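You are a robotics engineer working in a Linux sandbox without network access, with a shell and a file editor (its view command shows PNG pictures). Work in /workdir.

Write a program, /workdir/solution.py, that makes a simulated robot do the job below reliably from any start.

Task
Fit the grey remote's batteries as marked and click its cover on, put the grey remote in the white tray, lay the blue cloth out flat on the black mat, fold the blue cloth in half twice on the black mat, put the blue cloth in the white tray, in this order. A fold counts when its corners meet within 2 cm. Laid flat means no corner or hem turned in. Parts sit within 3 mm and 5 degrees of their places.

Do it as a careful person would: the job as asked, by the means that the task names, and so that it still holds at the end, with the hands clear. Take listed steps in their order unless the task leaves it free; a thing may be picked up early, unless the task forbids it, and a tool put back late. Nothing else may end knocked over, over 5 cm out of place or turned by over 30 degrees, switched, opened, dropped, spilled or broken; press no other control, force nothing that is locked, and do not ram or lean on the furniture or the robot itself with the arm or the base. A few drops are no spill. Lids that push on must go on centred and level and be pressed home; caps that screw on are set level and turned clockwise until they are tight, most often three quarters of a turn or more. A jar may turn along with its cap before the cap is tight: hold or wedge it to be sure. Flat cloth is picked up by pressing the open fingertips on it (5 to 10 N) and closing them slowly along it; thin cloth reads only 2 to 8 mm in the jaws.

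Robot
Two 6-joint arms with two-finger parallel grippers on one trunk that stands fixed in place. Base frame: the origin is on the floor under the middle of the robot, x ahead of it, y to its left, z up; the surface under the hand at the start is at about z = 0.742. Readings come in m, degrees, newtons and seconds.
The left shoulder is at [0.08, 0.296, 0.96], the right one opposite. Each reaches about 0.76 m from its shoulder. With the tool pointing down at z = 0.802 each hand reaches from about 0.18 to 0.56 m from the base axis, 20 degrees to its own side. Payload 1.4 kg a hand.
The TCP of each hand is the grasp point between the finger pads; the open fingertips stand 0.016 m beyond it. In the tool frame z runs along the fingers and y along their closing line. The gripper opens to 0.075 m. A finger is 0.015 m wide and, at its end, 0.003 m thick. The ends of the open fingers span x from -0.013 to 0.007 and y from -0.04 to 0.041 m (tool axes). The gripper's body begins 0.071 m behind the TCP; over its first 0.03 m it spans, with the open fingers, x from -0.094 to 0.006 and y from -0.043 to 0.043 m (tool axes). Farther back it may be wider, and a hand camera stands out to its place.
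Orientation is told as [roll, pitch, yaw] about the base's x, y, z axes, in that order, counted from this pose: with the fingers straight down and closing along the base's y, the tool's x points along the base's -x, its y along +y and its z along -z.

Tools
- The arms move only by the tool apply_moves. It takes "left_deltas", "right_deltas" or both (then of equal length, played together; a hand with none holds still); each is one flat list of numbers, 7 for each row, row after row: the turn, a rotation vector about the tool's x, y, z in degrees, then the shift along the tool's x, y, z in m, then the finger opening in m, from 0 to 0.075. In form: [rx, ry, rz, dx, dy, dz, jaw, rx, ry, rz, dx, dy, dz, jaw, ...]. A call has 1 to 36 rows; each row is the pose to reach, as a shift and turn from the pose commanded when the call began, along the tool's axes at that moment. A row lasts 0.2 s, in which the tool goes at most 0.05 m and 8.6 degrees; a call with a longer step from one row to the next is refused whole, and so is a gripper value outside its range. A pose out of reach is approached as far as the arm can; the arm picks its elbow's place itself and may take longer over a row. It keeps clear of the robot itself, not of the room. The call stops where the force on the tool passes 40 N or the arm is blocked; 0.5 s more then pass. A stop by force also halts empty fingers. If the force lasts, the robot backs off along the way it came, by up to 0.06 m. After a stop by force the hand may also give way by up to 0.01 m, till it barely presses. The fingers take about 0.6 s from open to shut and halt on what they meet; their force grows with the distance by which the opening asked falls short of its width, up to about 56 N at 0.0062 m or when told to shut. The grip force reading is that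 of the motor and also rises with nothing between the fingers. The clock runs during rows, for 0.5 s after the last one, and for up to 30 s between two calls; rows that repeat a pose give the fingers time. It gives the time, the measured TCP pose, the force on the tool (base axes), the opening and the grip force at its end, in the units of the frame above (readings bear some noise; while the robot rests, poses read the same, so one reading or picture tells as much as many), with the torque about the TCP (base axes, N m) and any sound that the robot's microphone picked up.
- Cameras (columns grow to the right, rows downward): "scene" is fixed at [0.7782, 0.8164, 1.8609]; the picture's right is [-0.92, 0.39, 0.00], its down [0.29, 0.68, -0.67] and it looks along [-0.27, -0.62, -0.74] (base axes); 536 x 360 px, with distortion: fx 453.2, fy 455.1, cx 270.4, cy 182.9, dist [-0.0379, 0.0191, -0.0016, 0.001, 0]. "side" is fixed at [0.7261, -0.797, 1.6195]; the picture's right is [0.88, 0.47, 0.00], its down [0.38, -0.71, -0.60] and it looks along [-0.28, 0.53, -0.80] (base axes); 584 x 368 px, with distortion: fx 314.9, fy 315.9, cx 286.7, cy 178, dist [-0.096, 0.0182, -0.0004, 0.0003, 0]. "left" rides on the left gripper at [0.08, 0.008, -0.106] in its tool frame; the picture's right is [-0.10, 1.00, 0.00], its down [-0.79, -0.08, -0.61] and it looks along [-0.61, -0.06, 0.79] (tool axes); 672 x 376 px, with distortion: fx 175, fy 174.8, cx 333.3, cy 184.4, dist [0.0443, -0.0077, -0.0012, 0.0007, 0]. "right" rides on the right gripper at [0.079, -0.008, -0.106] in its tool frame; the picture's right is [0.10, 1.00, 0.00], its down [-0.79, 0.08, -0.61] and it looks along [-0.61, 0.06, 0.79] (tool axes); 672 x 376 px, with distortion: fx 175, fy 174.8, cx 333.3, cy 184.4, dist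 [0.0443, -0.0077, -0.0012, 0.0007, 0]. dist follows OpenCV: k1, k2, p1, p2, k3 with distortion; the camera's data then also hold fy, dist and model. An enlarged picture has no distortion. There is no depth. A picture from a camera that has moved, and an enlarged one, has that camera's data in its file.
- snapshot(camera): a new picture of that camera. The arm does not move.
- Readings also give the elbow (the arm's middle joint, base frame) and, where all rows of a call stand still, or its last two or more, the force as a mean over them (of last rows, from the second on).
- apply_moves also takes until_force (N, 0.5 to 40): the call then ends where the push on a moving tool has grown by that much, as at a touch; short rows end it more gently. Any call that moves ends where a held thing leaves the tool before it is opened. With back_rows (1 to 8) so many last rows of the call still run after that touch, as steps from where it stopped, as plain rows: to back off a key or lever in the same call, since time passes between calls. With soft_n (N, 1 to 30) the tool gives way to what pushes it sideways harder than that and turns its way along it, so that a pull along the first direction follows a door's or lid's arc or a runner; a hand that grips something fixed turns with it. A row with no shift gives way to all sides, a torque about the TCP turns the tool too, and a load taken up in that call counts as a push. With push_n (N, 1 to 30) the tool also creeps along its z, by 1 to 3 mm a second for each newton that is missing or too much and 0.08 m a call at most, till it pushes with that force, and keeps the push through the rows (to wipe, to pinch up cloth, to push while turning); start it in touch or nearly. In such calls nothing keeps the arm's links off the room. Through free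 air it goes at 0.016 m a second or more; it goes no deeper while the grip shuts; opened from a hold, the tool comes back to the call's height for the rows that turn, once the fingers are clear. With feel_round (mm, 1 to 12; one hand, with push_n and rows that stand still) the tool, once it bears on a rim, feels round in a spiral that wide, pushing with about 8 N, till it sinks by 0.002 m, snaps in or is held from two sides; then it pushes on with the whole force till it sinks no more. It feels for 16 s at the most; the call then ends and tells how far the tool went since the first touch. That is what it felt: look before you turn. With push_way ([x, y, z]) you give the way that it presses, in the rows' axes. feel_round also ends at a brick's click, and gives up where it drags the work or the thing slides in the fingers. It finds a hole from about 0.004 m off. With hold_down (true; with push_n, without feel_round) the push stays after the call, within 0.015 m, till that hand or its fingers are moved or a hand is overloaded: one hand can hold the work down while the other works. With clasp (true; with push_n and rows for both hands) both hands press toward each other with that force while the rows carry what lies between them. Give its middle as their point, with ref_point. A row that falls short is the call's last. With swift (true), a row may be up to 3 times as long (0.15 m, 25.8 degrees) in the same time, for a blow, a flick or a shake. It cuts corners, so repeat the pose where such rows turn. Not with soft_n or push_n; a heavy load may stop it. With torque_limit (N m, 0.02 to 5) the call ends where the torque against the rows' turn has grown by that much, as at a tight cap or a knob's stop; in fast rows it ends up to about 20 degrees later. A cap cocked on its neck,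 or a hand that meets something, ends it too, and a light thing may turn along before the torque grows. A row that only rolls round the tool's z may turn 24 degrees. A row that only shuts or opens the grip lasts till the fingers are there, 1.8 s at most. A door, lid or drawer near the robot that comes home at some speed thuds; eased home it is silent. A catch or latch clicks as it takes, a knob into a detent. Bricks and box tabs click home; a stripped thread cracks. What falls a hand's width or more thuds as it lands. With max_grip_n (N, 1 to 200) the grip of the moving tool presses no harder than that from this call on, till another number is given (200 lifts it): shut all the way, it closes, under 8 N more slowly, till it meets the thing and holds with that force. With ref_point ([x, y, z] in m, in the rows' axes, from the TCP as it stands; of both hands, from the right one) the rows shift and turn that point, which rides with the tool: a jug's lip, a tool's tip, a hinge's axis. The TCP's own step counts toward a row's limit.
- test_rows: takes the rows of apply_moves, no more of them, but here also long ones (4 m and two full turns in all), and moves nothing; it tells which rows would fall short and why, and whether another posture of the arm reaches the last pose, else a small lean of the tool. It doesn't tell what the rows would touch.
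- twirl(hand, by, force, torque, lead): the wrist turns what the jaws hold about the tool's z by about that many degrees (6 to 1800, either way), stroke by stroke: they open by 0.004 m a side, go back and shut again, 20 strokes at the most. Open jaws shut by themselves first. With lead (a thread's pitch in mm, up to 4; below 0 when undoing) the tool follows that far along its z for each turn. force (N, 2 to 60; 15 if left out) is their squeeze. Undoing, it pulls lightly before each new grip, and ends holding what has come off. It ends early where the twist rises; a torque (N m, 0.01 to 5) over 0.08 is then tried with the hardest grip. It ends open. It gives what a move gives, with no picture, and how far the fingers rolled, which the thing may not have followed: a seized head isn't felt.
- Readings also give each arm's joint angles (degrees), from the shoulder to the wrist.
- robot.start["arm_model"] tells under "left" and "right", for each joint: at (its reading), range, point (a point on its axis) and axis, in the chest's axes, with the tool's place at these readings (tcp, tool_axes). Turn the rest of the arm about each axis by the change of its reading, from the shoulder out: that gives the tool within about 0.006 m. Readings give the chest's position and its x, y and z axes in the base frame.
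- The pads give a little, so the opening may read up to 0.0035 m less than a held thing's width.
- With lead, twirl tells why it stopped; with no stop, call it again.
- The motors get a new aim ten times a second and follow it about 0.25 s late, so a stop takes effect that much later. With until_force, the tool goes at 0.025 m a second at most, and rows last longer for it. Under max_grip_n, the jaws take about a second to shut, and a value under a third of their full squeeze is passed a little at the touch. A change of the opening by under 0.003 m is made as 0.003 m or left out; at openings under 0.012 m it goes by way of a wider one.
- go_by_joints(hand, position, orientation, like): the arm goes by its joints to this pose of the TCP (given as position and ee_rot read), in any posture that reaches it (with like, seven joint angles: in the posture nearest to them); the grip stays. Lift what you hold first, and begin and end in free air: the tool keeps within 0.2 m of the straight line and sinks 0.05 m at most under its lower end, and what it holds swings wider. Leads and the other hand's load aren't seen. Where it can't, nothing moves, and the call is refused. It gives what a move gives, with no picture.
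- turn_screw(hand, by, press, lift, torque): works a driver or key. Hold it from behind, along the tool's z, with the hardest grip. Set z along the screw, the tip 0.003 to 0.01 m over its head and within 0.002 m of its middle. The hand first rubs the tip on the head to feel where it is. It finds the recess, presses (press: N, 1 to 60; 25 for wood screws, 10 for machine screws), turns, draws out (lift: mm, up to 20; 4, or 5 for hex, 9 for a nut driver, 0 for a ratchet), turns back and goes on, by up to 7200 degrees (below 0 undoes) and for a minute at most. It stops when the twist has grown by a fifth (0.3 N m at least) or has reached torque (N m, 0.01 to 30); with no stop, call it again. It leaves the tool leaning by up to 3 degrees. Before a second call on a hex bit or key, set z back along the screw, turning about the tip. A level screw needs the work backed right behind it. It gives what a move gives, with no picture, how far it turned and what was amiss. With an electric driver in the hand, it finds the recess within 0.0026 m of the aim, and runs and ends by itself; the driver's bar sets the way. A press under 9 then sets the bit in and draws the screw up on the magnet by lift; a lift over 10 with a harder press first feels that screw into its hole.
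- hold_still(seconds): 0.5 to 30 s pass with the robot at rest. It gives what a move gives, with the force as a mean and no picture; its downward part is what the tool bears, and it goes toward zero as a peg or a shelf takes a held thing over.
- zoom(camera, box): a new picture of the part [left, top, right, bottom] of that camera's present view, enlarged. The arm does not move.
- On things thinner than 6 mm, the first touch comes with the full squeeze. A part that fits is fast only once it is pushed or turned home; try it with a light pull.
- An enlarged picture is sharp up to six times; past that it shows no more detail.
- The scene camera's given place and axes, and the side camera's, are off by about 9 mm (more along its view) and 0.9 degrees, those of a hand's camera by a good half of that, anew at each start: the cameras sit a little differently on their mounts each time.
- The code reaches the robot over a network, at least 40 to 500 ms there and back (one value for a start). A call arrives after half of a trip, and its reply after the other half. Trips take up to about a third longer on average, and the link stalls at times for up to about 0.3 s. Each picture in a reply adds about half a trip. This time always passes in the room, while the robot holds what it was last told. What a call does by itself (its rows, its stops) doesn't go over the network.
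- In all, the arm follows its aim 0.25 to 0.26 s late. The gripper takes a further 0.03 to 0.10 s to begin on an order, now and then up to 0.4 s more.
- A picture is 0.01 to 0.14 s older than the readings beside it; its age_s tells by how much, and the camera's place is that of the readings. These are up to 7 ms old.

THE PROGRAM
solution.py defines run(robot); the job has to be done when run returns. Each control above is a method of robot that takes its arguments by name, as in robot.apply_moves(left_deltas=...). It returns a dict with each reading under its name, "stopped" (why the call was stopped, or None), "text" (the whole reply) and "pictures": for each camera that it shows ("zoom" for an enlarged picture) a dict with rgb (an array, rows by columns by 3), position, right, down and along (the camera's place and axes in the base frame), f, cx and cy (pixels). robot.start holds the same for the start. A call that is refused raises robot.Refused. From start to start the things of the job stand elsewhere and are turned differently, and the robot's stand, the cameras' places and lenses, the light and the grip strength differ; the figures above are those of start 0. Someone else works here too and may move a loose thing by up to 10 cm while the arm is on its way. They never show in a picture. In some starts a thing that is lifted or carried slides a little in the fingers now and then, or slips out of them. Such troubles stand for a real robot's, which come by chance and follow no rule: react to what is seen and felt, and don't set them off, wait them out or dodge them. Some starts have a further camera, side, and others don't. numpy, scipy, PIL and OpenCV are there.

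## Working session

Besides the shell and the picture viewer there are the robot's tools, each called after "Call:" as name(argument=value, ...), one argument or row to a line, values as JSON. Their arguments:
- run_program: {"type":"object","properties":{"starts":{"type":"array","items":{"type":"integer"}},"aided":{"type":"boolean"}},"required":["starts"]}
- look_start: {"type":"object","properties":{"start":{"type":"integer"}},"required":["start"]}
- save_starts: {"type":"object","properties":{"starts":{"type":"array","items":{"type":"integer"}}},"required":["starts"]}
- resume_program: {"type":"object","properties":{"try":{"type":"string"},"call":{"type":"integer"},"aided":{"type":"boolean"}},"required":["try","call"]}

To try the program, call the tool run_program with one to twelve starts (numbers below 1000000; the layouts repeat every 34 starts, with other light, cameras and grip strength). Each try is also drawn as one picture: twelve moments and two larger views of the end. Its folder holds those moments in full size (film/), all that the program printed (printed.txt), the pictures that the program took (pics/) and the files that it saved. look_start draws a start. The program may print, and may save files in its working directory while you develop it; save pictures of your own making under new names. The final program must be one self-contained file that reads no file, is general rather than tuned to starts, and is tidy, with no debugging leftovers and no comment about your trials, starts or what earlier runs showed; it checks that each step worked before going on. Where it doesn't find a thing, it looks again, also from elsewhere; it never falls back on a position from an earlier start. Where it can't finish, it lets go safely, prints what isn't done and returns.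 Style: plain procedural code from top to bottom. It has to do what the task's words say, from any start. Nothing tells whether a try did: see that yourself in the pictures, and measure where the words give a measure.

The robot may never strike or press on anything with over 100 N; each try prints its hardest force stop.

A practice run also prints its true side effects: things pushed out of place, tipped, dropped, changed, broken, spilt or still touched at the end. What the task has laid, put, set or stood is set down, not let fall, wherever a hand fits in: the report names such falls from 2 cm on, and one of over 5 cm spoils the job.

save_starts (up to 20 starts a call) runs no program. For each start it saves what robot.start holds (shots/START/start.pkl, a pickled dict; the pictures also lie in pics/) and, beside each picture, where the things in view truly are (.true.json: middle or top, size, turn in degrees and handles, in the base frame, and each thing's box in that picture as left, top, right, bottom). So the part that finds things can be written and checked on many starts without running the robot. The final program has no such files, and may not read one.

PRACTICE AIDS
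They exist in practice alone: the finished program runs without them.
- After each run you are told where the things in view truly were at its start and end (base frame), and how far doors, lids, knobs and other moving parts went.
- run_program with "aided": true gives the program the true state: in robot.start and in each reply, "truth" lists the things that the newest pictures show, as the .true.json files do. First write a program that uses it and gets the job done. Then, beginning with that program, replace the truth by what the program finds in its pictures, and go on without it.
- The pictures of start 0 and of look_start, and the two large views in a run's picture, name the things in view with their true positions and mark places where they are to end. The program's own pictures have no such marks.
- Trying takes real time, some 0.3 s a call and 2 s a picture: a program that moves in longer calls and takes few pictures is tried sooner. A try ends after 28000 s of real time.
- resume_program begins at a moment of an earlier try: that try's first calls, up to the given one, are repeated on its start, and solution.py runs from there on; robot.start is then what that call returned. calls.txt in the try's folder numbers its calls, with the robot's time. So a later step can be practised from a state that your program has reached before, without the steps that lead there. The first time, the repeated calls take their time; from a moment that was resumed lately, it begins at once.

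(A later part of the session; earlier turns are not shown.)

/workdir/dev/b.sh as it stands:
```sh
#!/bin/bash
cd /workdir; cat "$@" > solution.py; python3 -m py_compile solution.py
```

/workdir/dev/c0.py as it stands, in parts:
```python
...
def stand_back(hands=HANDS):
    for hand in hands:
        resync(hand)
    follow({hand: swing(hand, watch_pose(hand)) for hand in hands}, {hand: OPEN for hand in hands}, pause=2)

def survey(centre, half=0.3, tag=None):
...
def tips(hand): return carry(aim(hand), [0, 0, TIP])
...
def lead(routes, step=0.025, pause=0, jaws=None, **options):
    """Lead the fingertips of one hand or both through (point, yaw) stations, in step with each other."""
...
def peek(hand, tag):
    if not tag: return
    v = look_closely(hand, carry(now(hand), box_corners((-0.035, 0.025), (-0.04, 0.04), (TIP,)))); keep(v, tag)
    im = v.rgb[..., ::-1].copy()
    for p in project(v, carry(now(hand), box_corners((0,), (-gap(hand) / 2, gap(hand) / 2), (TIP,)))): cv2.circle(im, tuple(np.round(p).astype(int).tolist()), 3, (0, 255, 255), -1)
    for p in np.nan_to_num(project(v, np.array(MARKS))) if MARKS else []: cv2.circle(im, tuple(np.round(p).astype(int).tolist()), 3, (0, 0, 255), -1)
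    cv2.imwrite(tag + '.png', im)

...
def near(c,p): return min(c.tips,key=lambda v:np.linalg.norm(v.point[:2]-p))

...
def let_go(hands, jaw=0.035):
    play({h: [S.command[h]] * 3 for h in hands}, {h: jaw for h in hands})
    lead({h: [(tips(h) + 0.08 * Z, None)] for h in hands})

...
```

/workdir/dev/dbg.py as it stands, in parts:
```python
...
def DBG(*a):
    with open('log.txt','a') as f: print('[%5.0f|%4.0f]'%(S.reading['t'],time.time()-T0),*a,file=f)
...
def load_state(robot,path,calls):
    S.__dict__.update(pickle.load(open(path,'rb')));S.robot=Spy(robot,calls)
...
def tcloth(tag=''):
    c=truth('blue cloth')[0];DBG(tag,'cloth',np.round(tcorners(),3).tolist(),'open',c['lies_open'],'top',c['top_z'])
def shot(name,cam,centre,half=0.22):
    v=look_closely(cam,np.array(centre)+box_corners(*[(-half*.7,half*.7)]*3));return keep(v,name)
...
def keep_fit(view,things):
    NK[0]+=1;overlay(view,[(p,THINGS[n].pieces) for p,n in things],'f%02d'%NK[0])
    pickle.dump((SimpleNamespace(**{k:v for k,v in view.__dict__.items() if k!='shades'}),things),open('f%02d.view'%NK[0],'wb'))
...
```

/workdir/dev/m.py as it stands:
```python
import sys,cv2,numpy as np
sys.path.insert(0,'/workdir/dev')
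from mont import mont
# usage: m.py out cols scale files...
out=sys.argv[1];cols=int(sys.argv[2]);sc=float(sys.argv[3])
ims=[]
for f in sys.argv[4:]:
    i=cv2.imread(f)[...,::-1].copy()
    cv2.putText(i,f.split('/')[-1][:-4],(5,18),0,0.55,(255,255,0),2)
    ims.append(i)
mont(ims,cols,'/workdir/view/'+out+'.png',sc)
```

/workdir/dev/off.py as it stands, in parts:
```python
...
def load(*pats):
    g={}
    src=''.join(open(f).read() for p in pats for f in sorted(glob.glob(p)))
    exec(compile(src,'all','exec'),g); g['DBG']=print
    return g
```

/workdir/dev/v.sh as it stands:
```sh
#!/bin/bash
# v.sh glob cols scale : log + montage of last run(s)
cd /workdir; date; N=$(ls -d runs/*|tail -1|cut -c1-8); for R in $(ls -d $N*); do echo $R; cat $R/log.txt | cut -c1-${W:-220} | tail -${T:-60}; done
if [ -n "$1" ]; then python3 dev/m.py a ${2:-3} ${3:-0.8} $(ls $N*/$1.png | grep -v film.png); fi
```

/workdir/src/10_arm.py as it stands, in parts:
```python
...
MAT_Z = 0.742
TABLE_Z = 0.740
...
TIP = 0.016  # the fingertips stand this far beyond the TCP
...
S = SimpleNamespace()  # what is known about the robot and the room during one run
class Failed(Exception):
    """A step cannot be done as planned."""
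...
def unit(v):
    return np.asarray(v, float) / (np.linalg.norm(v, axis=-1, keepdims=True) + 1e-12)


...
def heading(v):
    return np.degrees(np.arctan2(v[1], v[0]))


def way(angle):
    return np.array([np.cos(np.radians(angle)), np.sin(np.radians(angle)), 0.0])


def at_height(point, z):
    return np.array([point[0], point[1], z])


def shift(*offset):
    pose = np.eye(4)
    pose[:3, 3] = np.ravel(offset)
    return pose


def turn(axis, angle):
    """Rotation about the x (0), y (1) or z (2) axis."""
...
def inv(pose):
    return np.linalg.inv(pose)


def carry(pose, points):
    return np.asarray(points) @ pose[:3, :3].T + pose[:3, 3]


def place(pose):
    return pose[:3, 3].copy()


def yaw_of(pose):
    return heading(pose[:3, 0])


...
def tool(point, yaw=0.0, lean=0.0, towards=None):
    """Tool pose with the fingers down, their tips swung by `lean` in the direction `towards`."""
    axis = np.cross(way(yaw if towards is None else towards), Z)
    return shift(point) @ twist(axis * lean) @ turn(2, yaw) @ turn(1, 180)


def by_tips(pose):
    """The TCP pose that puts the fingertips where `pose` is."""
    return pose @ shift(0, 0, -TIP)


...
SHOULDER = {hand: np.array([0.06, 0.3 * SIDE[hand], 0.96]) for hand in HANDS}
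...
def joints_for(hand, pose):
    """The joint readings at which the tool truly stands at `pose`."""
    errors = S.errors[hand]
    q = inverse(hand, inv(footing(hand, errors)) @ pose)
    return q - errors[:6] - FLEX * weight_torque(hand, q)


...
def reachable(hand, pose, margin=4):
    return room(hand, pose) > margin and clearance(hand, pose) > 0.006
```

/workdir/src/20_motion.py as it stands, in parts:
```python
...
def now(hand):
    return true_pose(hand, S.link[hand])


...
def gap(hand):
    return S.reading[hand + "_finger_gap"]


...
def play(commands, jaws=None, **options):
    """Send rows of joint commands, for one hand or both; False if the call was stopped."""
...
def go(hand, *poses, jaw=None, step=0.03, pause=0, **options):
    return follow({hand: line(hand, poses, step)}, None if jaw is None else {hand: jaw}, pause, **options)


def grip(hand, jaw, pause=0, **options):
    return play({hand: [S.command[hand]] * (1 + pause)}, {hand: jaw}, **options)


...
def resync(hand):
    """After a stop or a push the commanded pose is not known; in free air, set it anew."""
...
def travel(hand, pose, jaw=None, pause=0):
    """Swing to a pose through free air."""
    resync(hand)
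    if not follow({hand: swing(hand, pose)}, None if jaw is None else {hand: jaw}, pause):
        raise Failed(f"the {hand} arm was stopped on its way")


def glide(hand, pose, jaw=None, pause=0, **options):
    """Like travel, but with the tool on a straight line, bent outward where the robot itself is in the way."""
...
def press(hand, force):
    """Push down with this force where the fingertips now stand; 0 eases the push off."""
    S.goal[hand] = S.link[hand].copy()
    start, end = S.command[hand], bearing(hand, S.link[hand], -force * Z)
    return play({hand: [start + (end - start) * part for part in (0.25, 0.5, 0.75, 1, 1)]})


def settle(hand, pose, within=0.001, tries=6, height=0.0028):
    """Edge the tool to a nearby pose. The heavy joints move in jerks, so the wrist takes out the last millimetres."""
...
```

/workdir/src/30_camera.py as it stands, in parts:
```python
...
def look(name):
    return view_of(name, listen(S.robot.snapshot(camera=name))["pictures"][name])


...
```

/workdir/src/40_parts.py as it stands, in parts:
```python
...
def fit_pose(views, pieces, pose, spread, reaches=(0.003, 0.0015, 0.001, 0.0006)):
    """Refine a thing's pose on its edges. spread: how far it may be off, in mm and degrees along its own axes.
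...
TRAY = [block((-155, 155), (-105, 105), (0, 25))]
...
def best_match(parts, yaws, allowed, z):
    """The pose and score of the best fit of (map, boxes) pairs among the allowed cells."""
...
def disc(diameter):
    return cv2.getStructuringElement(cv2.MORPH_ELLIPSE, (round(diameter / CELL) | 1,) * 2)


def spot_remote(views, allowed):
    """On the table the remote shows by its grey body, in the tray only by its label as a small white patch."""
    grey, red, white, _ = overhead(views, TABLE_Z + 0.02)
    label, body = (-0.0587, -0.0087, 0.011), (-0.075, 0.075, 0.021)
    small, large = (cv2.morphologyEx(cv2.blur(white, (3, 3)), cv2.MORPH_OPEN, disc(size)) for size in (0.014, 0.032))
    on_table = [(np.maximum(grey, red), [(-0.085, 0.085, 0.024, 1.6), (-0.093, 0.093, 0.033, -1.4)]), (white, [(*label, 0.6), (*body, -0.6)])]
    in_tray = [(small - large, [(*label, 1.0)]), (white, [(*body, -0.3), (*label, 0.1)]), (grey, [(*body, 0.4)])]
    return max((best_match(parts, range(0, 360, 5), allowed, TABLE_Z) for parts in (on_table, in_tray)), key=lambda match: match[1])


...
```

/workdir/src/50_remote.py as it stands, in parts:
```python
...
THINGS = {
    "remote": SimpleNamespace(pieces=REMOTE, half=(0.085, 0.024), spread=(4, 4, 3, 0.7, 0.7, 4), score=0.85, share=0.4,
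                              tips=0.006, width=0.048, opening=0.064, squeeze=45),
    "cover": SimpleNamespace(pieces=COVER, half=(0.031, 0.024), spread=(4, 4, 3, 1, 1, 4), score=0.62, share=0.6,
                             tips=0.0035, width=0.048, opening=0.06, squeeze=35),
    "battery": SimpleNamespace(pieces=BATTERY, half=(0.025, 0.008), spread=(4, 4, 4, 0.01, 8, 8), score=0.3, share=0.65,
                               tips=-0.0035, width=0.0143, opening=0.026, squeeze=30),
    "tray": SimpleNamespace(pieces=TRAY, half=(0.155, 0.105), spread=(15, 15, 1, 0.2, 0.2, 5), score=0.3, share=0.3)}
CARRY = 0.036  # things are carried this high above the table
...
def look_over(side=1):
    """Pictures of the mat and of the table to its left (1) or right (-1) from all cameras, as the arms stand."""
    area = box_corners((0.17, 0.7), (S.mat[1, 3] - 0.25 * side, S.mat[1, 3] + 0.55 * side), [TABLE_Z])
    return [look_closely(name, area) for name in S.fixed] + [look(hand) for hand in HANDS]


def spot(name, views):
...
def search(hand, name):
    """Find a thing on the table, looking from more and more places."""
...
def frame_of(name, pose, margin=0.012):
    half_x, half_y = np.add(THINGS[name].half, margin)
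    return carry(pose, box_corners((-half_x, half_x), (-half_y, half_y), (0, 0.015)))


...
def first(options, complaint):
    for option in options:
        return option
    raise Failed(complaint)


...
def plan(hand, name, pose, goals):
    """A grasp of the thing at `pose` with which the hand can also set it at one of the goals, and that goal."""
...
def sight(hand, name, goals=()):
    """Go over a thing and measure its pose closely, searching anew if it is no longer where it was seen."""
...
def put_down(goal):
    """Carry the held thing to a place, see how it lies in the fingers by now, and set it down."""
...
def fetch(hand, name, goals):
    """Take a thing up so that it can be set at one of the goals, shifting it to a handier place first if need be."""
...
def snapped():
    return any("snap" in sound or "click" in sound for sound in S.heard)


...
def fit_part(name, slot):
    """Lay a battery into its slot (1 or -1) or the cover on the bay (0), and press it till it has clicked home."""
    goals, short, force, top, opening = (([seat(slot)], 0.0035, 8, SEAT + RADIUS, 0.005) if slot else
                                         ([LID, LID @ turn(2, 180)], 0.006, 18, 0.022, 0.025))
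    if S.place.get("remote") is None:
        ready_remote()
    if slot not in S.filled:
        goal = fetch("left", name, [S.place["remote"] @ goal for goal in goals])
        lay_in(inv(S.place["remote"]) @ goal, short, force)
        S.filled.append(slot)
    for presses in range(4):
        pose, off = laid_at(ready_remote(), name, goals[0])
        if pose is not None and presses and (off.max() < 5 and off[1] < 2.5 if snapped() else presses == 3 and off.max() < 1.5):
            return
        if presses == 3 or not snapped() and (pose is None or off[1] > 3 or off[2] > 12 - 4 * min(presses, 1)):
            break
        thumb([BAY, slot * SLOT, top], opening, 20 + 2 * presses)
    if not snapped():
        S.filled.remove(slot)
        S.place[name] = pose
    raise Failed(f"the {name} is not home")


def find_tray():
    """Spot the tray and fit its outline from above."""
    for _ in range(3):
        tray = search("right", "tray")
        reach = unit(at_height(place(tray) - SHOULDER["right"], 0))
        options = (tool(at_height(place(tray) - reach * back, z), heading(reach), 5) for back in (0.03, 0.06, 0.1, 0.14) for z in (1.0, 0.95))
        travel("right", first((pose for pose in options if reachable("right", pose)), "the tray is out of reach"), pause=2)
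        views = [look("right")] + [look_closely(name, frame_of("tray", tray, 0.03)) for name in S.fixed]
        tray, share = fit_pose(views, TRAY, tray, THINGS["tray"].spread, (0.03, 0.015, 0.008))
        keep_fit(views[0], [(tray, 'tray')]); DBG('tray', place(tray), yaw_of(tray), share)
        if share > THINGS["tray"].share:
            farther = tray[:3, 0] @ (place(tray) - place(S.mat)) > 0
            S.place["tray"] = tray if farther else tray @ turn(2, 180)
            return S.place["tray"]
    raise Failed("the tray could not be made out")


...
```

```bash
cd /workdir; python3 - <<'E'
p='src/40_parts.py';s=open(p).read()
s=s.replace('''    return max((best_match(parts, range(0, 360, 5), allowed, TABLE_Z) for parts in (on_table, in_tray)), key=lambda match: match[1])
''','''    tray = cv2.dilate(cv2.morphologyEx(grey, cv2.MORPH_OPEN, disc(0.08)), disc(0.03)) > 0
    matches = [best_match(parts, range(0, 360, 5), cells, TABLE_Z)
               for parts, cells in ((on_table, allowed & ~tray), (in_tray, allowed & tray)) if cells.any()]
    return max(matches, key=lambda match: match[1])
''')
open(p,'w').write(s)
p='src/50_remote.py';s=open(p).read()
s=s.replace("score=0.85, share=0.4,","score=0.8, share=0.4,")
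s=s.replace('spread=(15, 15, 1, 0.2, 0.2, 5), score=0.3, share=0.3)','spread=(15, 15, 1, 0.2, 0.2, 5), score=0.45, share=0.3)')
s=s.replace('''        if pose is not None and presses and (off.max() < 5 and off[1] < 2.5 if snapped() else presses == 3 and off.max() < 1.5):
            return
''','''        looks_home = pose is not None and (off[1] if slot and snapped() else off.max()) < 2.5
        if looks_home and presses >= (1 if snapped() else 3):
            return
''')
a=s.index("def find_tray")
s=s[:a]+'''def see_tray(guess):
    """The tray's pose as the cameras now show it, with its x toward the end that is nearer to the right arm."""
    views = look_over(-1)
    guesses = [guess, spot("tray", views)[0]]
    tray, share = max((fit_pose(views, TRAY, guess, THINGS["tray"].spread, (0.025, 0.012, 0.006)) for guess in guesses), key=lambda fit: fit[1])
    keep_fit(views[-1], [(tray, 'tray')]); DBG('tray', place(tray), yaw_of(tray), share)
    if share < THINGS["tray"].share:
        raise Failed("the tray could not be made out")
    S.place["tray"] = tray if tray[:3, 0] @ (SHOULDER["right"] - place(tray)) > 0 else tray @ turn(2, 180)
    return S.place["tray"]


def find_tray():
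    """Spot the tray and fit its outline from above."""
    tray = search("right", "tray")
    reach = unit(at_height(place(tray) - SHOULDER["right"], 0))
    options = (tool(at_height(place(tray) - reach * back, z), heading(reach), 5) for back in (0.03, 0.06, 0.1, 0.14) for z in (1.0, 0.95))
    travel("right", first((pose for pose in options if reachable("right", pose)), "the tray is out of reach"), pause=2)
    return see_tray(tray)


def tray_has_moved():
    before = S.place["tray"]
    corners = frame_of("tray", before), frame_of("tray", see_tray(before))
    return np.linalg.norm(corners[0][:, None] - corners[1], axis=2).min(1).max() > 0.016


def stow_remote():
    """Set the remote across one end of the tray, the near one if the arm can."""
    tray = find_tray()
    goals = [tray @ shift(along, 0, 0.004) @ turn(2, yaw) for along in (0.103, 0.09, -0.103, 0.075, -0.08) for yaw in (90, -90)]
    for goals in (goals[:2], goals[:6], goals):
        if S.place.get("remote") is None:
            search("right", "remote")
        if plan("right", "remote", S.place["remote"], goals)[0] is not None:
            break
    goal = fetch("right", "remote", goals)
    glide("right", shift(0, 0, CARRY) @ goal @ inv(S.load.held), pause=1)
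    if tray_has_moved():
        raise Failed("the tray has moved")
    put_down(goal)
    sight("right", "remote")
    inside = carry(inv(see_tray(tray)), frame_of("remote", S.place["remote"], 0))
    DBG('in tray', np.round(inside[::2], 3).tolist())
    if (np.abs(inside) > [0.155, 0.105, 0.03]).any():
        raise Failed("the remote does not lie in the tray")
'''
open(p,'w').write(s)
E
cat dev/c0.py; cat dev/e7.py
```

```text
CLOTH = 0.31
CELL = 0.002

def table_grid(centre, half, cell, z):
    steps = np.arange(-half, half, cell)
    return np.stack([*np.meshgrid(centre[0] + steps, centre[1] + steps), np.full((len(steps),) * 2, z)], -1)

def watch_pose(hand):
    point = np.array([0.29, np.clip(S.mat[1, 3] + 0.2 * SIDE[hand], -0.4, 0.4), 1.03])
    return reach_pose(hand, point, heading(place(S.mat) - point) * 0.7, 15)

def stand_back(hands=HANDS):
    for hand in hands:
        resync(hand)
    follow({hand: swing(hand, watch_pose(hand)) for hand in hands}, {hand: OPEN for hand in hands}, pause=2)

def survey(centre, half=0.3, tag=None):
    grid = table_grid(centre, half, CELL, MAT_Z + 0.002)
    rim = centre + box_corners((-half * 0.85, half * 0.85), (-half * 0.85, half * 0.85), (0,))
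    views = [look_closely(name, rim) if name in S.fixed else look(name) for name in S.lens]
    if tag:
        pickle.dump((views, centre, half, tcorners() if truth('blue cloth') else None), open(tag + '.sv', 'wb'))
    cloth = footprint(views, grid)
    if tag: draw_survey(cloth, views, grid, tag)
    return cloth

def footprint(views, grid):
    maps = np.array([sample(shades(view, 0.6).blue, project(view, grid)) for view in views])
    least = np.where(np.isnan(maps), 1, maps).min(0) * (np.isfinite(maps).sum(0) > 0)
    count, labels, stats, _ = cv2.connectedComponentsWithStats((least > 0.075).astype(np.uint8))
    mask = labels == 1 + stats[1:, 4].argmax()
    contour = max(cv2.findContours(mask.astype(np.uint8), cv2.RETR_EXTERNAL, cv2.CHAIN_APPROX_NONE)[0], key=len)[::-1, 0]
    rim = grid[contour[:, 1], contour[:, 0]]
    rim = (np.roll(rim, 1, 0) + 2 * rim + np.roll(rim, -1, 0)) / 4
    length = np.r_[0, np.cumsum(np.linalg.norm(np.diff(np.vstack([rim, rim[:1]]), axis=0), axis=1))]
    rim = np.column_stack([np.interp(np.arange(0, length[-1], CELL), length[:-1], rim[:, k], period=length[-1]) for k in range(3)])
    loose = (np.nan_to_num(maps).max(0) > 0.075) & ~mask
    return SimpleNamespace(mask=mask, rim=rim, grid=grid, loose=loose, area=mask.sum() * CELL ** 2 / CLOTH ** 2, middle=grid[mask].mean(0), tips=vertices(rim, grid, loose))

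def vertices(rim, grid, loose):
    ahead, behind = unit(np.roll(rim, -10, 0) - rim), unit(np.roll(rim, 10, 0) - rim)
    bend = 180 - np.degrees(np.arctan2(np.cross(ahead, behind)[:, 2], (ahead * behind).sum(1))) % 360
    found = []
    for k in np.flatnonzero(bend > 25):
        if bend[k] < np.take(bend, range(k - 10, k + 11), mode="wrap").max() or any(abs(k - v.index) < 5 for v in found):
            continue
        near, far = np.take(rim, [k + 4, k - 4], 0, mode="wrap"), np.take(rim, [k + 16, k - 16], 0, mode="wrap")
        sides = unit(far - near)
        angle = np.degrees(np.arccos(np.clip(sides[0] @ sides[1], -1, 1)))
        along = np.linalg.lstsq(np.column_stack([sides[0], -sides[1]]), near[1] - near[0], rcond=None)[0]
        apex = near[0] + along[0] * sides[0]
        raised = loose[np.linalg.norm(grid - rim[k], axis=-1) < 0.025].mean()
        found.append(SimpleNamespace(apex=apex, index=k, point=rim[k], inward=unit(ahead[k] + behind[k]), angle=angle, blunt=np.linalg.norm(apex - rim[k]), raised=raised))
    return found

def draw_survey(cloth, views, grid, tag):
    tops = [np.nan_to_num(np.stack([sample(v.rgb[..., k].astype(np.float32), project(v, grid)) for k in (2, 1, 0)], -1)).astype(np.uint8) for v in views]
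    im = cv2.resize(tops[[v.name for v in views].index('scene')], None, fx=1.5, fy=1.5)
    px = lambda p: tuple(np.round((p[:2] - grid[0, 0, :2]) / CELL * 1.5).astype(int).tolist())
    for p in cloth.rim[::2]: cv2.circle(im, px(p), 0, (255, 255, 255), -1)
    if truth('blue cloth'):
        for p in tcorners(): cv2.circle(im, px(p), 4, (0, 0, 255), 1)
    for k, v in enumerate(cloth.tips): cv2.circle(im, px(v.point), 2, (0, 255, 255), -1)
    im = np.ascontiguousarray(im.transpose(1, 0, 2)[::-1, ::-1])
    for k, v in enumerate(cloth.tips):
        x, y = px(v.point - 0.02 * v.inward); cv2.putText(im, str(k), (im.shape[1] - y - 4, im.shape[0] - x + 4), 0, 0.45, (0, 255, 255), 1)
    cv2.putText(im, '%.2f' % cloth.area, (5, im.shape[0] - 8), 0, 0.6, (255, 255, 255), 1)
    cv2.imwrite(tag + '.png', im)
    cv2.imwrite('v' + tag + '.png', np.hstack([t.transpose(1, 0, 2)[::-1, ::-1] for t in tops]))
    DBG(tag, 'area %.2f' % cloth.area, [(k, np.round(v.point[:2], 3).tolist(), round(v.angle), round(float(v.blunt) * 1000, 1), round(float(v.raised), 2)) for k, v in enumerate(cloth.tips)])

def reach_pose(hand, point, yaw=None, lean=0.0):
    azimuth = heading(point - SHOULDER[hand])
    yaw = azimuth + (0 if yaw is None else np.clip(wrap(yaw - azimuth), -100, 100))
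    for coarse in np.arange(lean, 105, 6):
        if room(hand, by_tips(tool(point, yaw, coarse, azimuth))) > 6:
            poses = (by_tips(tool(point, yaw, fine, azimuth)) for fine in np.arange(max(coarse - 5, lean), coarse + 0.1))
            return next(pose for pose in poses if room(hand, pose) > 6)
    raise Failed(f"the {hand} hand cannot reach {np.round(point, 3)}")

def tips(hand): return carry(aim(hand), [0, 0, TIP])
def hand_yaw(hand):
    pose = aim(hand)
    axis = np.cross(pose[:3, 2], -Z)
    upright = twist(unit(axis) * np.degrees(np.arccos(np.clip(-pose[2, 2], -1, 1)))) @ pose
    return heading(-upright[:3, 0])

def lead(routes, step=0.025, pause=0, jaws=None, **options):
    """Lead the fingertips of one hand or both through (point, yaw) stations, in step with each other."""
    last = {hand: (tips(hand), hand_yaw(hand)) for hand in routes}
    paths = {hand: [] for hand in routes}
    for stations in zip(*routes.values()):
        goal = {hand: (point, last[hand][1] if yaw is None else yaw) for hand, (point, yaw) in zip(routes, stations)}
        count = int(max(np.linalg.norm(goal[hand][0] - last[hand][0]) for hand in routes) / step) + 1
        for hand in routes:
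            (a, yaw_a), (b, yaw_b) = last[hand], goal[hand]
            azimuth = heading(a - SHOULDER[hand])
            turned = wrap(yaw_b - azimuth) - wrap(yaw_a - azimuth)
            paths[hand] += [joints_for(hand, reach_pose(hand, a + (b - a) * k / count, yaw_a + turned * k / count)) for k in range(1, count + 1)]
        last = goal
    return follow(paths, jaws, pause, **options)

def pinch_pose(hand, point, yaw, weight=0.3):
    best = None
    azimuth = heading(point - SHOULDER[hand])
    for trial in azimuth + np.arange(-100, 101, 10):
        for lean in range(0, 42, 3):
            pose = by_tips(tool(point, trial, lean))
            if room(hand, pose) > 5 and joints_for(hand, pose)[2] > 35:
                cost = lean + weight * abs(wrap(trial - yaw))
                if best is None or cost < best[0]: best = (cost, pose)
                break
    if best is None: raise Failed('no pinch pose')
    return best[1]

MARKS = []
def peek(hand, tag):
    if not tag: return
    v = look_closely(hand, carry(now(hand), box_corners((-0.035, 0.025), (-0.04, 0.04), (TIP,)))); keep(v, tag)
    im = v.rgb[..., ::-1].copy()
    for p in project(v, carry(now(hand), box_corners((0,), (-gap(hand) / 2, gap(hand) / 2), (TIP,)))): cv2.circle(im, tuple(np.round(p).astype(int).tolist()), 3, (0, 255, 255), -1)
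    for p in np.nan_to_num(project(v, np.array(MARKS))) if MARKS else []: cv2.circle(im, tuple(np.round(p).astype(int).tolist()), 3, (0, 0, 255), -1)
    cv2.imwrite(tag + '.png', im)

def pinch(hand, pose, opening=0.05, push=7, tag=None, lift=0.015):
    point = carry(pose, [0, 0, TIP]); yaw = heading(np.cross(pose[:3, 1], Z)); log = []
    off = lambda t: log.append((t, np.round((carry(now(hand), [0, 0, TIP]) - point) * 1000).tolist(), gap(hand), S.reading[hand + '_finger_force']))
    travel(hand, reach_pose(hand, point + 0.06 * Z, yaw), opening)
    go(hand, shift(0, 0, 0.006) @ pose, step=0.015, pause=1)
    go(hand, shift(0, 0, -0.003) @ pose, step=0.005, pause=1); off('touch'); peek(hand, tag and tag + 'a')
    play({hand: [S.command[hand]] * 3}, push_n=push)
    for _ in range(3):
        steps = [*np.arange(gap(hand) - 0.006, 0.008, -0.006), 0]
        if play({hand: [S.command[hand]] * len(steps)}, {hand: steps}, push_n=push, max_grip_n=200): break
    off('closed')
    grip(hand, 0, max_grip_n=45); off('firm'); peek(hand, tag and tag + 'b')
    lead({hand: [(tips(hand) + lift * Z, None)]}); resync(hand); off('lifted'); peek(hand, tag and tag + 'c')
    DBG('PINCH', hand, opening, log)
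    return gap(hand)

def pinch_vertex(hand, v, yaw, inset=0.02, **k):
    return pinch(hand, pinch_pose(hand, at_height(v.point + inset * v.inward, MAT_Z + 0.002), yaw), **k)

def pair(x, z, half, y=None, yaws=(None, None)):
    y = S.mat[1, 3] if y is None else y
    return {hand: (np.array([x, y + SIDE[hand] * half, z]), yaw) for hand, yaw in zip(HANDS, yaws)}

def lead_pair(*stations, **options):
    return lead({hand: [station[hand] for station in stations] for hand in HANDS}, **options)

def span(): return np.linalg.norm(carry(now('left'), [0, 0, TIP]) - carry(now('right'), [0, 0, TIP]))

def near(c,p): return min(c.tips,key=lambda v:np.linalg.norm(v.point[:2]-p))

def corner_spot(v, yaw, opening):
    hems = [way(heading(v.inward) + turn_) for turn_ in (-45, 45)]
    return at_height(v.apex + sum(hem * max(0.003 + opening / 2 * abs(hem @ way(yaw + 90)), 0.01) for hem in hems), MAT_Z + 0.002)

def pinch_corner(hand, v, yaw, opening=0.05, **k):
    MARKS[:] = [v.apex]
    pose = pinch_pose(hand, corner_spot(v, yaw, opening), yaw, 1.0)
    yaw = heading(np.cross(pose[:3, 1], Z))
    return pinch(hand, pinch_pose(hand, corner_spot(v, yaw, opening), yaw, 3.0), opening, **k)

def corner_near(hand, guess, outward, tag=None):
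    grid = table_grid(guess, 0.06, 0.001, MAT_Z + 0.002)
    view = look(hand)
    if tag: keep(view, tag)
    points = grid[sample(shades(view).blue, project(view, grid)) > 0.12]
    return points[np.argsort(points @ outward)[-5:]].mean(0)

def let_go(hands, jaw=0.035):
    play({h: [S.command[h]] * 3 for h in hands}, {h: jaw for h in hands})
    lead({h: [(tips(h) + 0.08 * Z, None)] for h in hands})

def get_corner(hand, v, yaw, **k):
    for opening in (0.05, 0.06, 0.07):
        if pinch_corner(hand, v, yaw, opening, **k) > 0.001: return True
        lead({hand: [(tips(hand) + 0.05 * Z, None)]}, jaws={hand: 0.075}, pause=2)
        v.apex = corner_near(hand, v.apex, -v.inward)
    raise Failed('no grip')

def raw(hand, rows, **options):
    deltas = [float(v) for step, jaw in rows for v in (*twist_of(step), *place(step), jaw)]
    reply = note(S.robot.apply_moves(**{hand + "_deltas": deltas}, **options))
    S.jaw[hand], S.command[hand], S.goal[hand] = rows[-1][1], S.motor[hand].copy(), S.link[hand].copy()
    S.unsure.add(hand)
    return not reply["stopped"]

def scoop(hand, edge, inward, opening=0.05, tilt=4, outside=0.008, pin=1.0, push=7, tag=None, lift=0.012):
    """Outer finger on the mat beyond the edge, inner finger on the cloth."""
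    azimuth = heading(edge - SHOULDER[hand])
    yaw = min((heading(inward) + 90, heading(inward) - 90), key=lambda a: abs(wrap(a - azimuth)))
    outer = at_height(edge - outside * inward, MAT_Z)
    for lean in range(0, 42, 3):
        pose = by_tips(shift(outer) @ twist(np.cross(inward, Z) * tilt) @ tool(inward * opening / 2, yaw, lean))
        if room(hand, pose) > 5 and joints_for(hand, pose)[2] > 35: break
    point = carry(pose, [0, 0, TIP]); log = []
    off = lambda t: log.append((t, np.round((carry(now(hand), [0, 0, TIP]) - point) * 1000).tolist(), gap(hand), S.reading[hand + '_finger_force']))
    travel(hand, reach_pose(hand, point + 0.06 * Z, yaw), opening)
    go(hand, shift(0, 0, 0.01) @ pose, step=0.015, pause=1)
    go(hand, shift(0, 0, -0.002) @ pose, step=0.005, pause=1); off('touch'); peek(hand, tag and tag + 'a')
    play({hand: [S.command[hand]] * 3}, push_n=push); off('push')
    local = pose[:3, :3].T @ inward
    for _ in range(3):
        start = gap(hand)
        if raw(hand, [(shift(local * pin * (start - jaw) / 2), jaw) for jaw in (*np.arange(start - 0.005, 0.008, -0.005), 0)], push_n=push, max_grip_n=50): break
    off('closed'); peek(hand, tag and tag + 'b')
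    lead({hand: [(tips(hand) + lift * Z, None)]}); resync(hand); off('lifted')
    DBG('SCOOP', hand, opening, tilt, pin, 'lean', lean, log)
    return pose

def spatula(hand, edge, inward, opening=0.025, tilt=45, depth=0.03, push=1.5, tag=None):
    azimuth = heading(edge - SHOULDER[hand])
    yaw = min((heading(inward) + 90, heading(inward) - 90), key=lambda a: abs(wrap(a - azimuth)))
    def at(along, up=0.0, jaw=opening):
        return by_tips(shift(at_height(edge + along * inward, MAT_Z + up)) @ twist(np.cross(inward, Z) * tilt) @ tool(inward * (jaw / 2 + 0.003), yaw))
    log = []
    off = lambda t, p: log.append((t, np.round((place(now(hand)) - place(p)) * 1000, 1).tolist(), gap(hand), S.reading[hand + '_finger_force'], S.reading[hand + '_contact_force']))
    travel(hand, at(-0.015, 0.05), opening)
    go(hand, at(-0.015, 0.006), step=0.015, pause=1); go(hand, at(-0.015, 0), step=0.004)
    play({hand: [bearing(hand, S.goal[hand], -push * Z)] * 2}); off('touch', at(-0.015)); peek(hand, tag and tag + 'a')
    path = line(hand, [at(depth)], 0.006); S.goal[hand] = path[-1]
    play({hand: [c + bearing(hand, q, push * (0.7 * inward - Z)) - q for c, q in zip(with_friction(hand, path), path)]}); off('slid', at(depth)); peek(hand, tag and tag + 'b')
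    jaws = [*np.arange(opening - 0.005, 0.004, -0.005), 0]
    follow({hand: [joints_for(hand, at(depth, 0, j)) for j in jaws]}, {hand: jaws}, max_grip_n=50); off('closed', at(depth, 0, 0))
    go(hand, at(depth, 0.05, 0), pause=1); off('lifted', at(depth, .05, 0)); peek(hand, tag and tag + 'c')
    DBG('SPAT', hand, opening, tilt, log)
    return at
@guard
def run(robot):
    load_state(robot,'/workdir/runs/020_start1/half.pkl',244); look('scene')
    m=place(S.mat);c=survey(m);tcloth()
    F,N=near(c,[.7,-.3]),near(c,[.2,-.3]);e=(F.apex+N.apex)/2
    F,N=near(c,[.7,.3]),near(c,[.2,.3]);s=(F.apex+N.apex)/2
    for h,p,d,t,tilt in(('left',s,-Y,'p',45),('right',e,Y,'q',30)):
        at=spatula(h,p,d,tag=t,tilt=tilt);tcloth()
        go(h,at(.02,.003,0));grip(h,.02);go(h,at(-.02,.005),at(-.02,.06));stand_back([h]);shot(t+'d','scene',c.middle,.2);tcloth()
```

```bash
cd /workdir; cat > dev/c1.py <<'E'

def nip(hand, pose, opening, force=8, slide=np.zeros(3), tag=None, lift=0.05):
    point = carry(pose, [0, 0, TIP]); log = []
    off = lambda t: log.append((t, np.round((carry(now(hand), [0, 0, TIP]) - point) * 1000).tolist(), round(gap(hand)*1000,1), S.reading[hand + '_finger_force']))
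    travel(hand, shift(0, 0, 0.05) @ pose, opening)
    go(hand, shift(0, 0, 0.01) @ pose, step=0.012, pause=1); settle(hand, shift(0, 0, 0.01) @ pose, 0.0015, 3)
    go(hand, shift(0, 0, -0.003) @ pose, step=0.004, pause=1); off('touch'); peek(hand, tag and tag + 'a')
    press(hand, force); off('press')
    base = S.command[hand].copy()
    for _ in range(3):
        jaws = [*np.arange(gap(hand) - 0.005, 0.008, -0.005), 0]
        if play({hand: [base + joints_for(hand, shift(slide * (1 - jaw / opening)) @ pose) - joints_for(hand, pose) for jaw in jaws]}, {hand: jaws}, max_grip_n=200): break
    off('closed'); peek(hand, tag and tag + 'b')
    grip(hand, 0, max_grip_n=45); press(hand, 0)
    lead({hand: [(tips(hand) + lift * Z, None)]}, pause=2); resync(hand); off('lifted'); peek(hand, tag and tag + 'c')
    DBG('NIP', hand, opening, log)
E
cat > dev/e7.py <<'E'
@guard
def run(robot):
    load_state(robot,'/workdir/runs/020_start1/half.pkl',244); S.tint={n:np.ones(3,np.float32) for n in S.lens}; look('scene')
    m=place(S.mat);c=survey(m,tag='s0');tcloth()
    for h,p,inward,t in(('right',[.2,-.3],45,'p'),('left',[.2,.3],-45,'q')):
        v=near(c,p);pt=at_height(v.apex+.026*way(inward),MAT_Z)
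        nip(h,by_tips(tool(pt,inward)),.068,tag=t);tcloth()
        lead({h:[(pt+.006*Z,None)]});let_go([h]);stand_back([h]);shot(t+'d','scene',c.middle,.2);tcloth()
E
dev/b.sh src/[123]*.py dev/dbg.py dev/c0.py dev/c1.py dev/e7.py
```

```text
(no output)
```

Call:
resume_program(
  try="020_start1",
  call=244,
  aided=true,
)

```text
start 1: the program ran to its end; ended at 365 s after 5 calls; force stops 0; side effects: none; picture: runs/050_start1/film.png
truly, at the start (base frame, m): grey remote middle [0.362, 0.299, 0.751], turned -94.0 degrees; red battery middle [0.269, 0.489, 0.747], turned 28.0 degrees; red battery middle [0.223, 0.281, 0.747], turned -67.0 degrees; battery cover middle [0.288, 0.243, 0.746], turned -81.0 degrees; white tray top [0.485, -0.418, 0.744], turned -67.0 degrees; blue cloth middle [0.549, 0.351, 0.757], its own corners [[0.447, 0.368, 0.741], [0.49, 0.269, 0.741], [0.627, 0.377, 0.741], [0.498, 0.445, 0.747]], 30% lying open; black mat top [0.436, -0.03, 0.742], turned -90.0 degrees; battery rest middle [0.269, 0.35, 0.745], turned -90.0 degrees
truly, at the end (base frame, m): grey remote middle [0.362, 0.299, 0.751], turned -94.0 degrees; red battery middle [0.269, 0.489, 0.747], turned 28.0 degrees; red battery middle [0.223, 0.281, 0.747], turned -67.0 degrees; battery cover middle [0.288, 0.243, 0.746], turned -81.0 degrees; white tray top [0.485, -0.418, 0.744], turned -67.0 degrees; blue cloth middle [0.417, -0.026, 0.746], its own corners [[0.353, 0.121, 0.746], [0.348, 0.129, 0.747], [0.341, -0.182, 0.749], [0.335, -0.158, 0.744]], 48% lying open; black mat top [0.436, -0.03, 0.742], turned -90.0 degrees; battery rest middle [0.269, 0.35, 0.745], turned -90.0 degrees; white tray middle [0.485, -0.418, 0.752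], turned -67.0 degrees
```

```bash
cd /workdir; W=330 dev/v.sh '[pq][a-d]' 4 0.6
```

```text
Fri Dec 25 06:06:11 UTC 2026
runs/050_start1
[  364| 536] s0 area 0.39 [(0, [0.459, -0.203], 69, 7.7, 0.31), (1, [0.473, -0.152], 17, 6.7, 0.68), (2, [0.501, 0.053], 92, 0.6, 0.3), (3, [0.464, 0.056], 175, 14.6, 0.3), (4, [0.408, 0.045], 28, 26.5, 0.21), (5, [0.439, 0.012], 157, 1.5, 0.17), (6, [0.399, 0.036], 50, 3.2, 0.24), (7, [0.406, -0.037], 157, 11.0, 0.29), (8, [0.4
[  364| 536]  cloth [[0.355, 0.104, 0.746], [0.35, 0.112, 0.747], [0.342, -0.199, 0.749], [0.336, -0.175, 0.744]] open 0.48 top 0.763
[  364| 536] Traceback (most recent call last):
  File "solution.py", line 812, in run
    try: f(robot)
         ~^^^^^^^
  File "solution.py", line 1097, in run
    nip(h,by_tips(tool(pt,inward)),.068,tag=t);tcloth()
    ~~~^^^^^^^^^^^^^^^^^^^^^^^^^^^^^^^^^^^^^^^
  File "solution.py", line 1079, in nip
    travel(hand, shift(0, 0, 0.05) @ pose, opening)
    ~~~~~~^^^^^^^^^^^^^^^^^^^^^^^^^^^^^^^^^^^^^^^^^
  File "solution.py", line 395, in travel
    if not follow({hand: swing(hand, pose)}, None if jaw is None else {hand: jaw}, pause):
                         ~~~~~^^^^^^^^^^^^
  File "solution.py", line 387, in swing
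    start, end = S.goal[hand], track(hand, [pose])[0]
                               ~~~~~^^^^^^^^^^^^^^
  File "solution.py", line 302, in track
    raise Failed(f"the {hand} hand cannot reach {np.round(place(poses[-1]), 3)}")
<run_path>.Failed: the right hand cannot reach [0.279 0.174 0.808]
ls: cannot access 'runs/050*/[pq][a-d].png': No such file or directory
Traceback (most recent call last):
  File "/workdir/dev/m.py", line 11, in <module>
    mont(ims,cols,'/workdir/view/'+out+'.png',sc)
    ~~~~^^^^^^^^^^^^^^^^^^^^^^^^^^^^^^^^^^^^^^^^^
  File "/workdir/dev/mont.py", line 3, in mont
    h=max(i.shape[0] for i in ims);w=max(i.shape[1] for i in ims)
ValueError: max() iterable argument is empty
```

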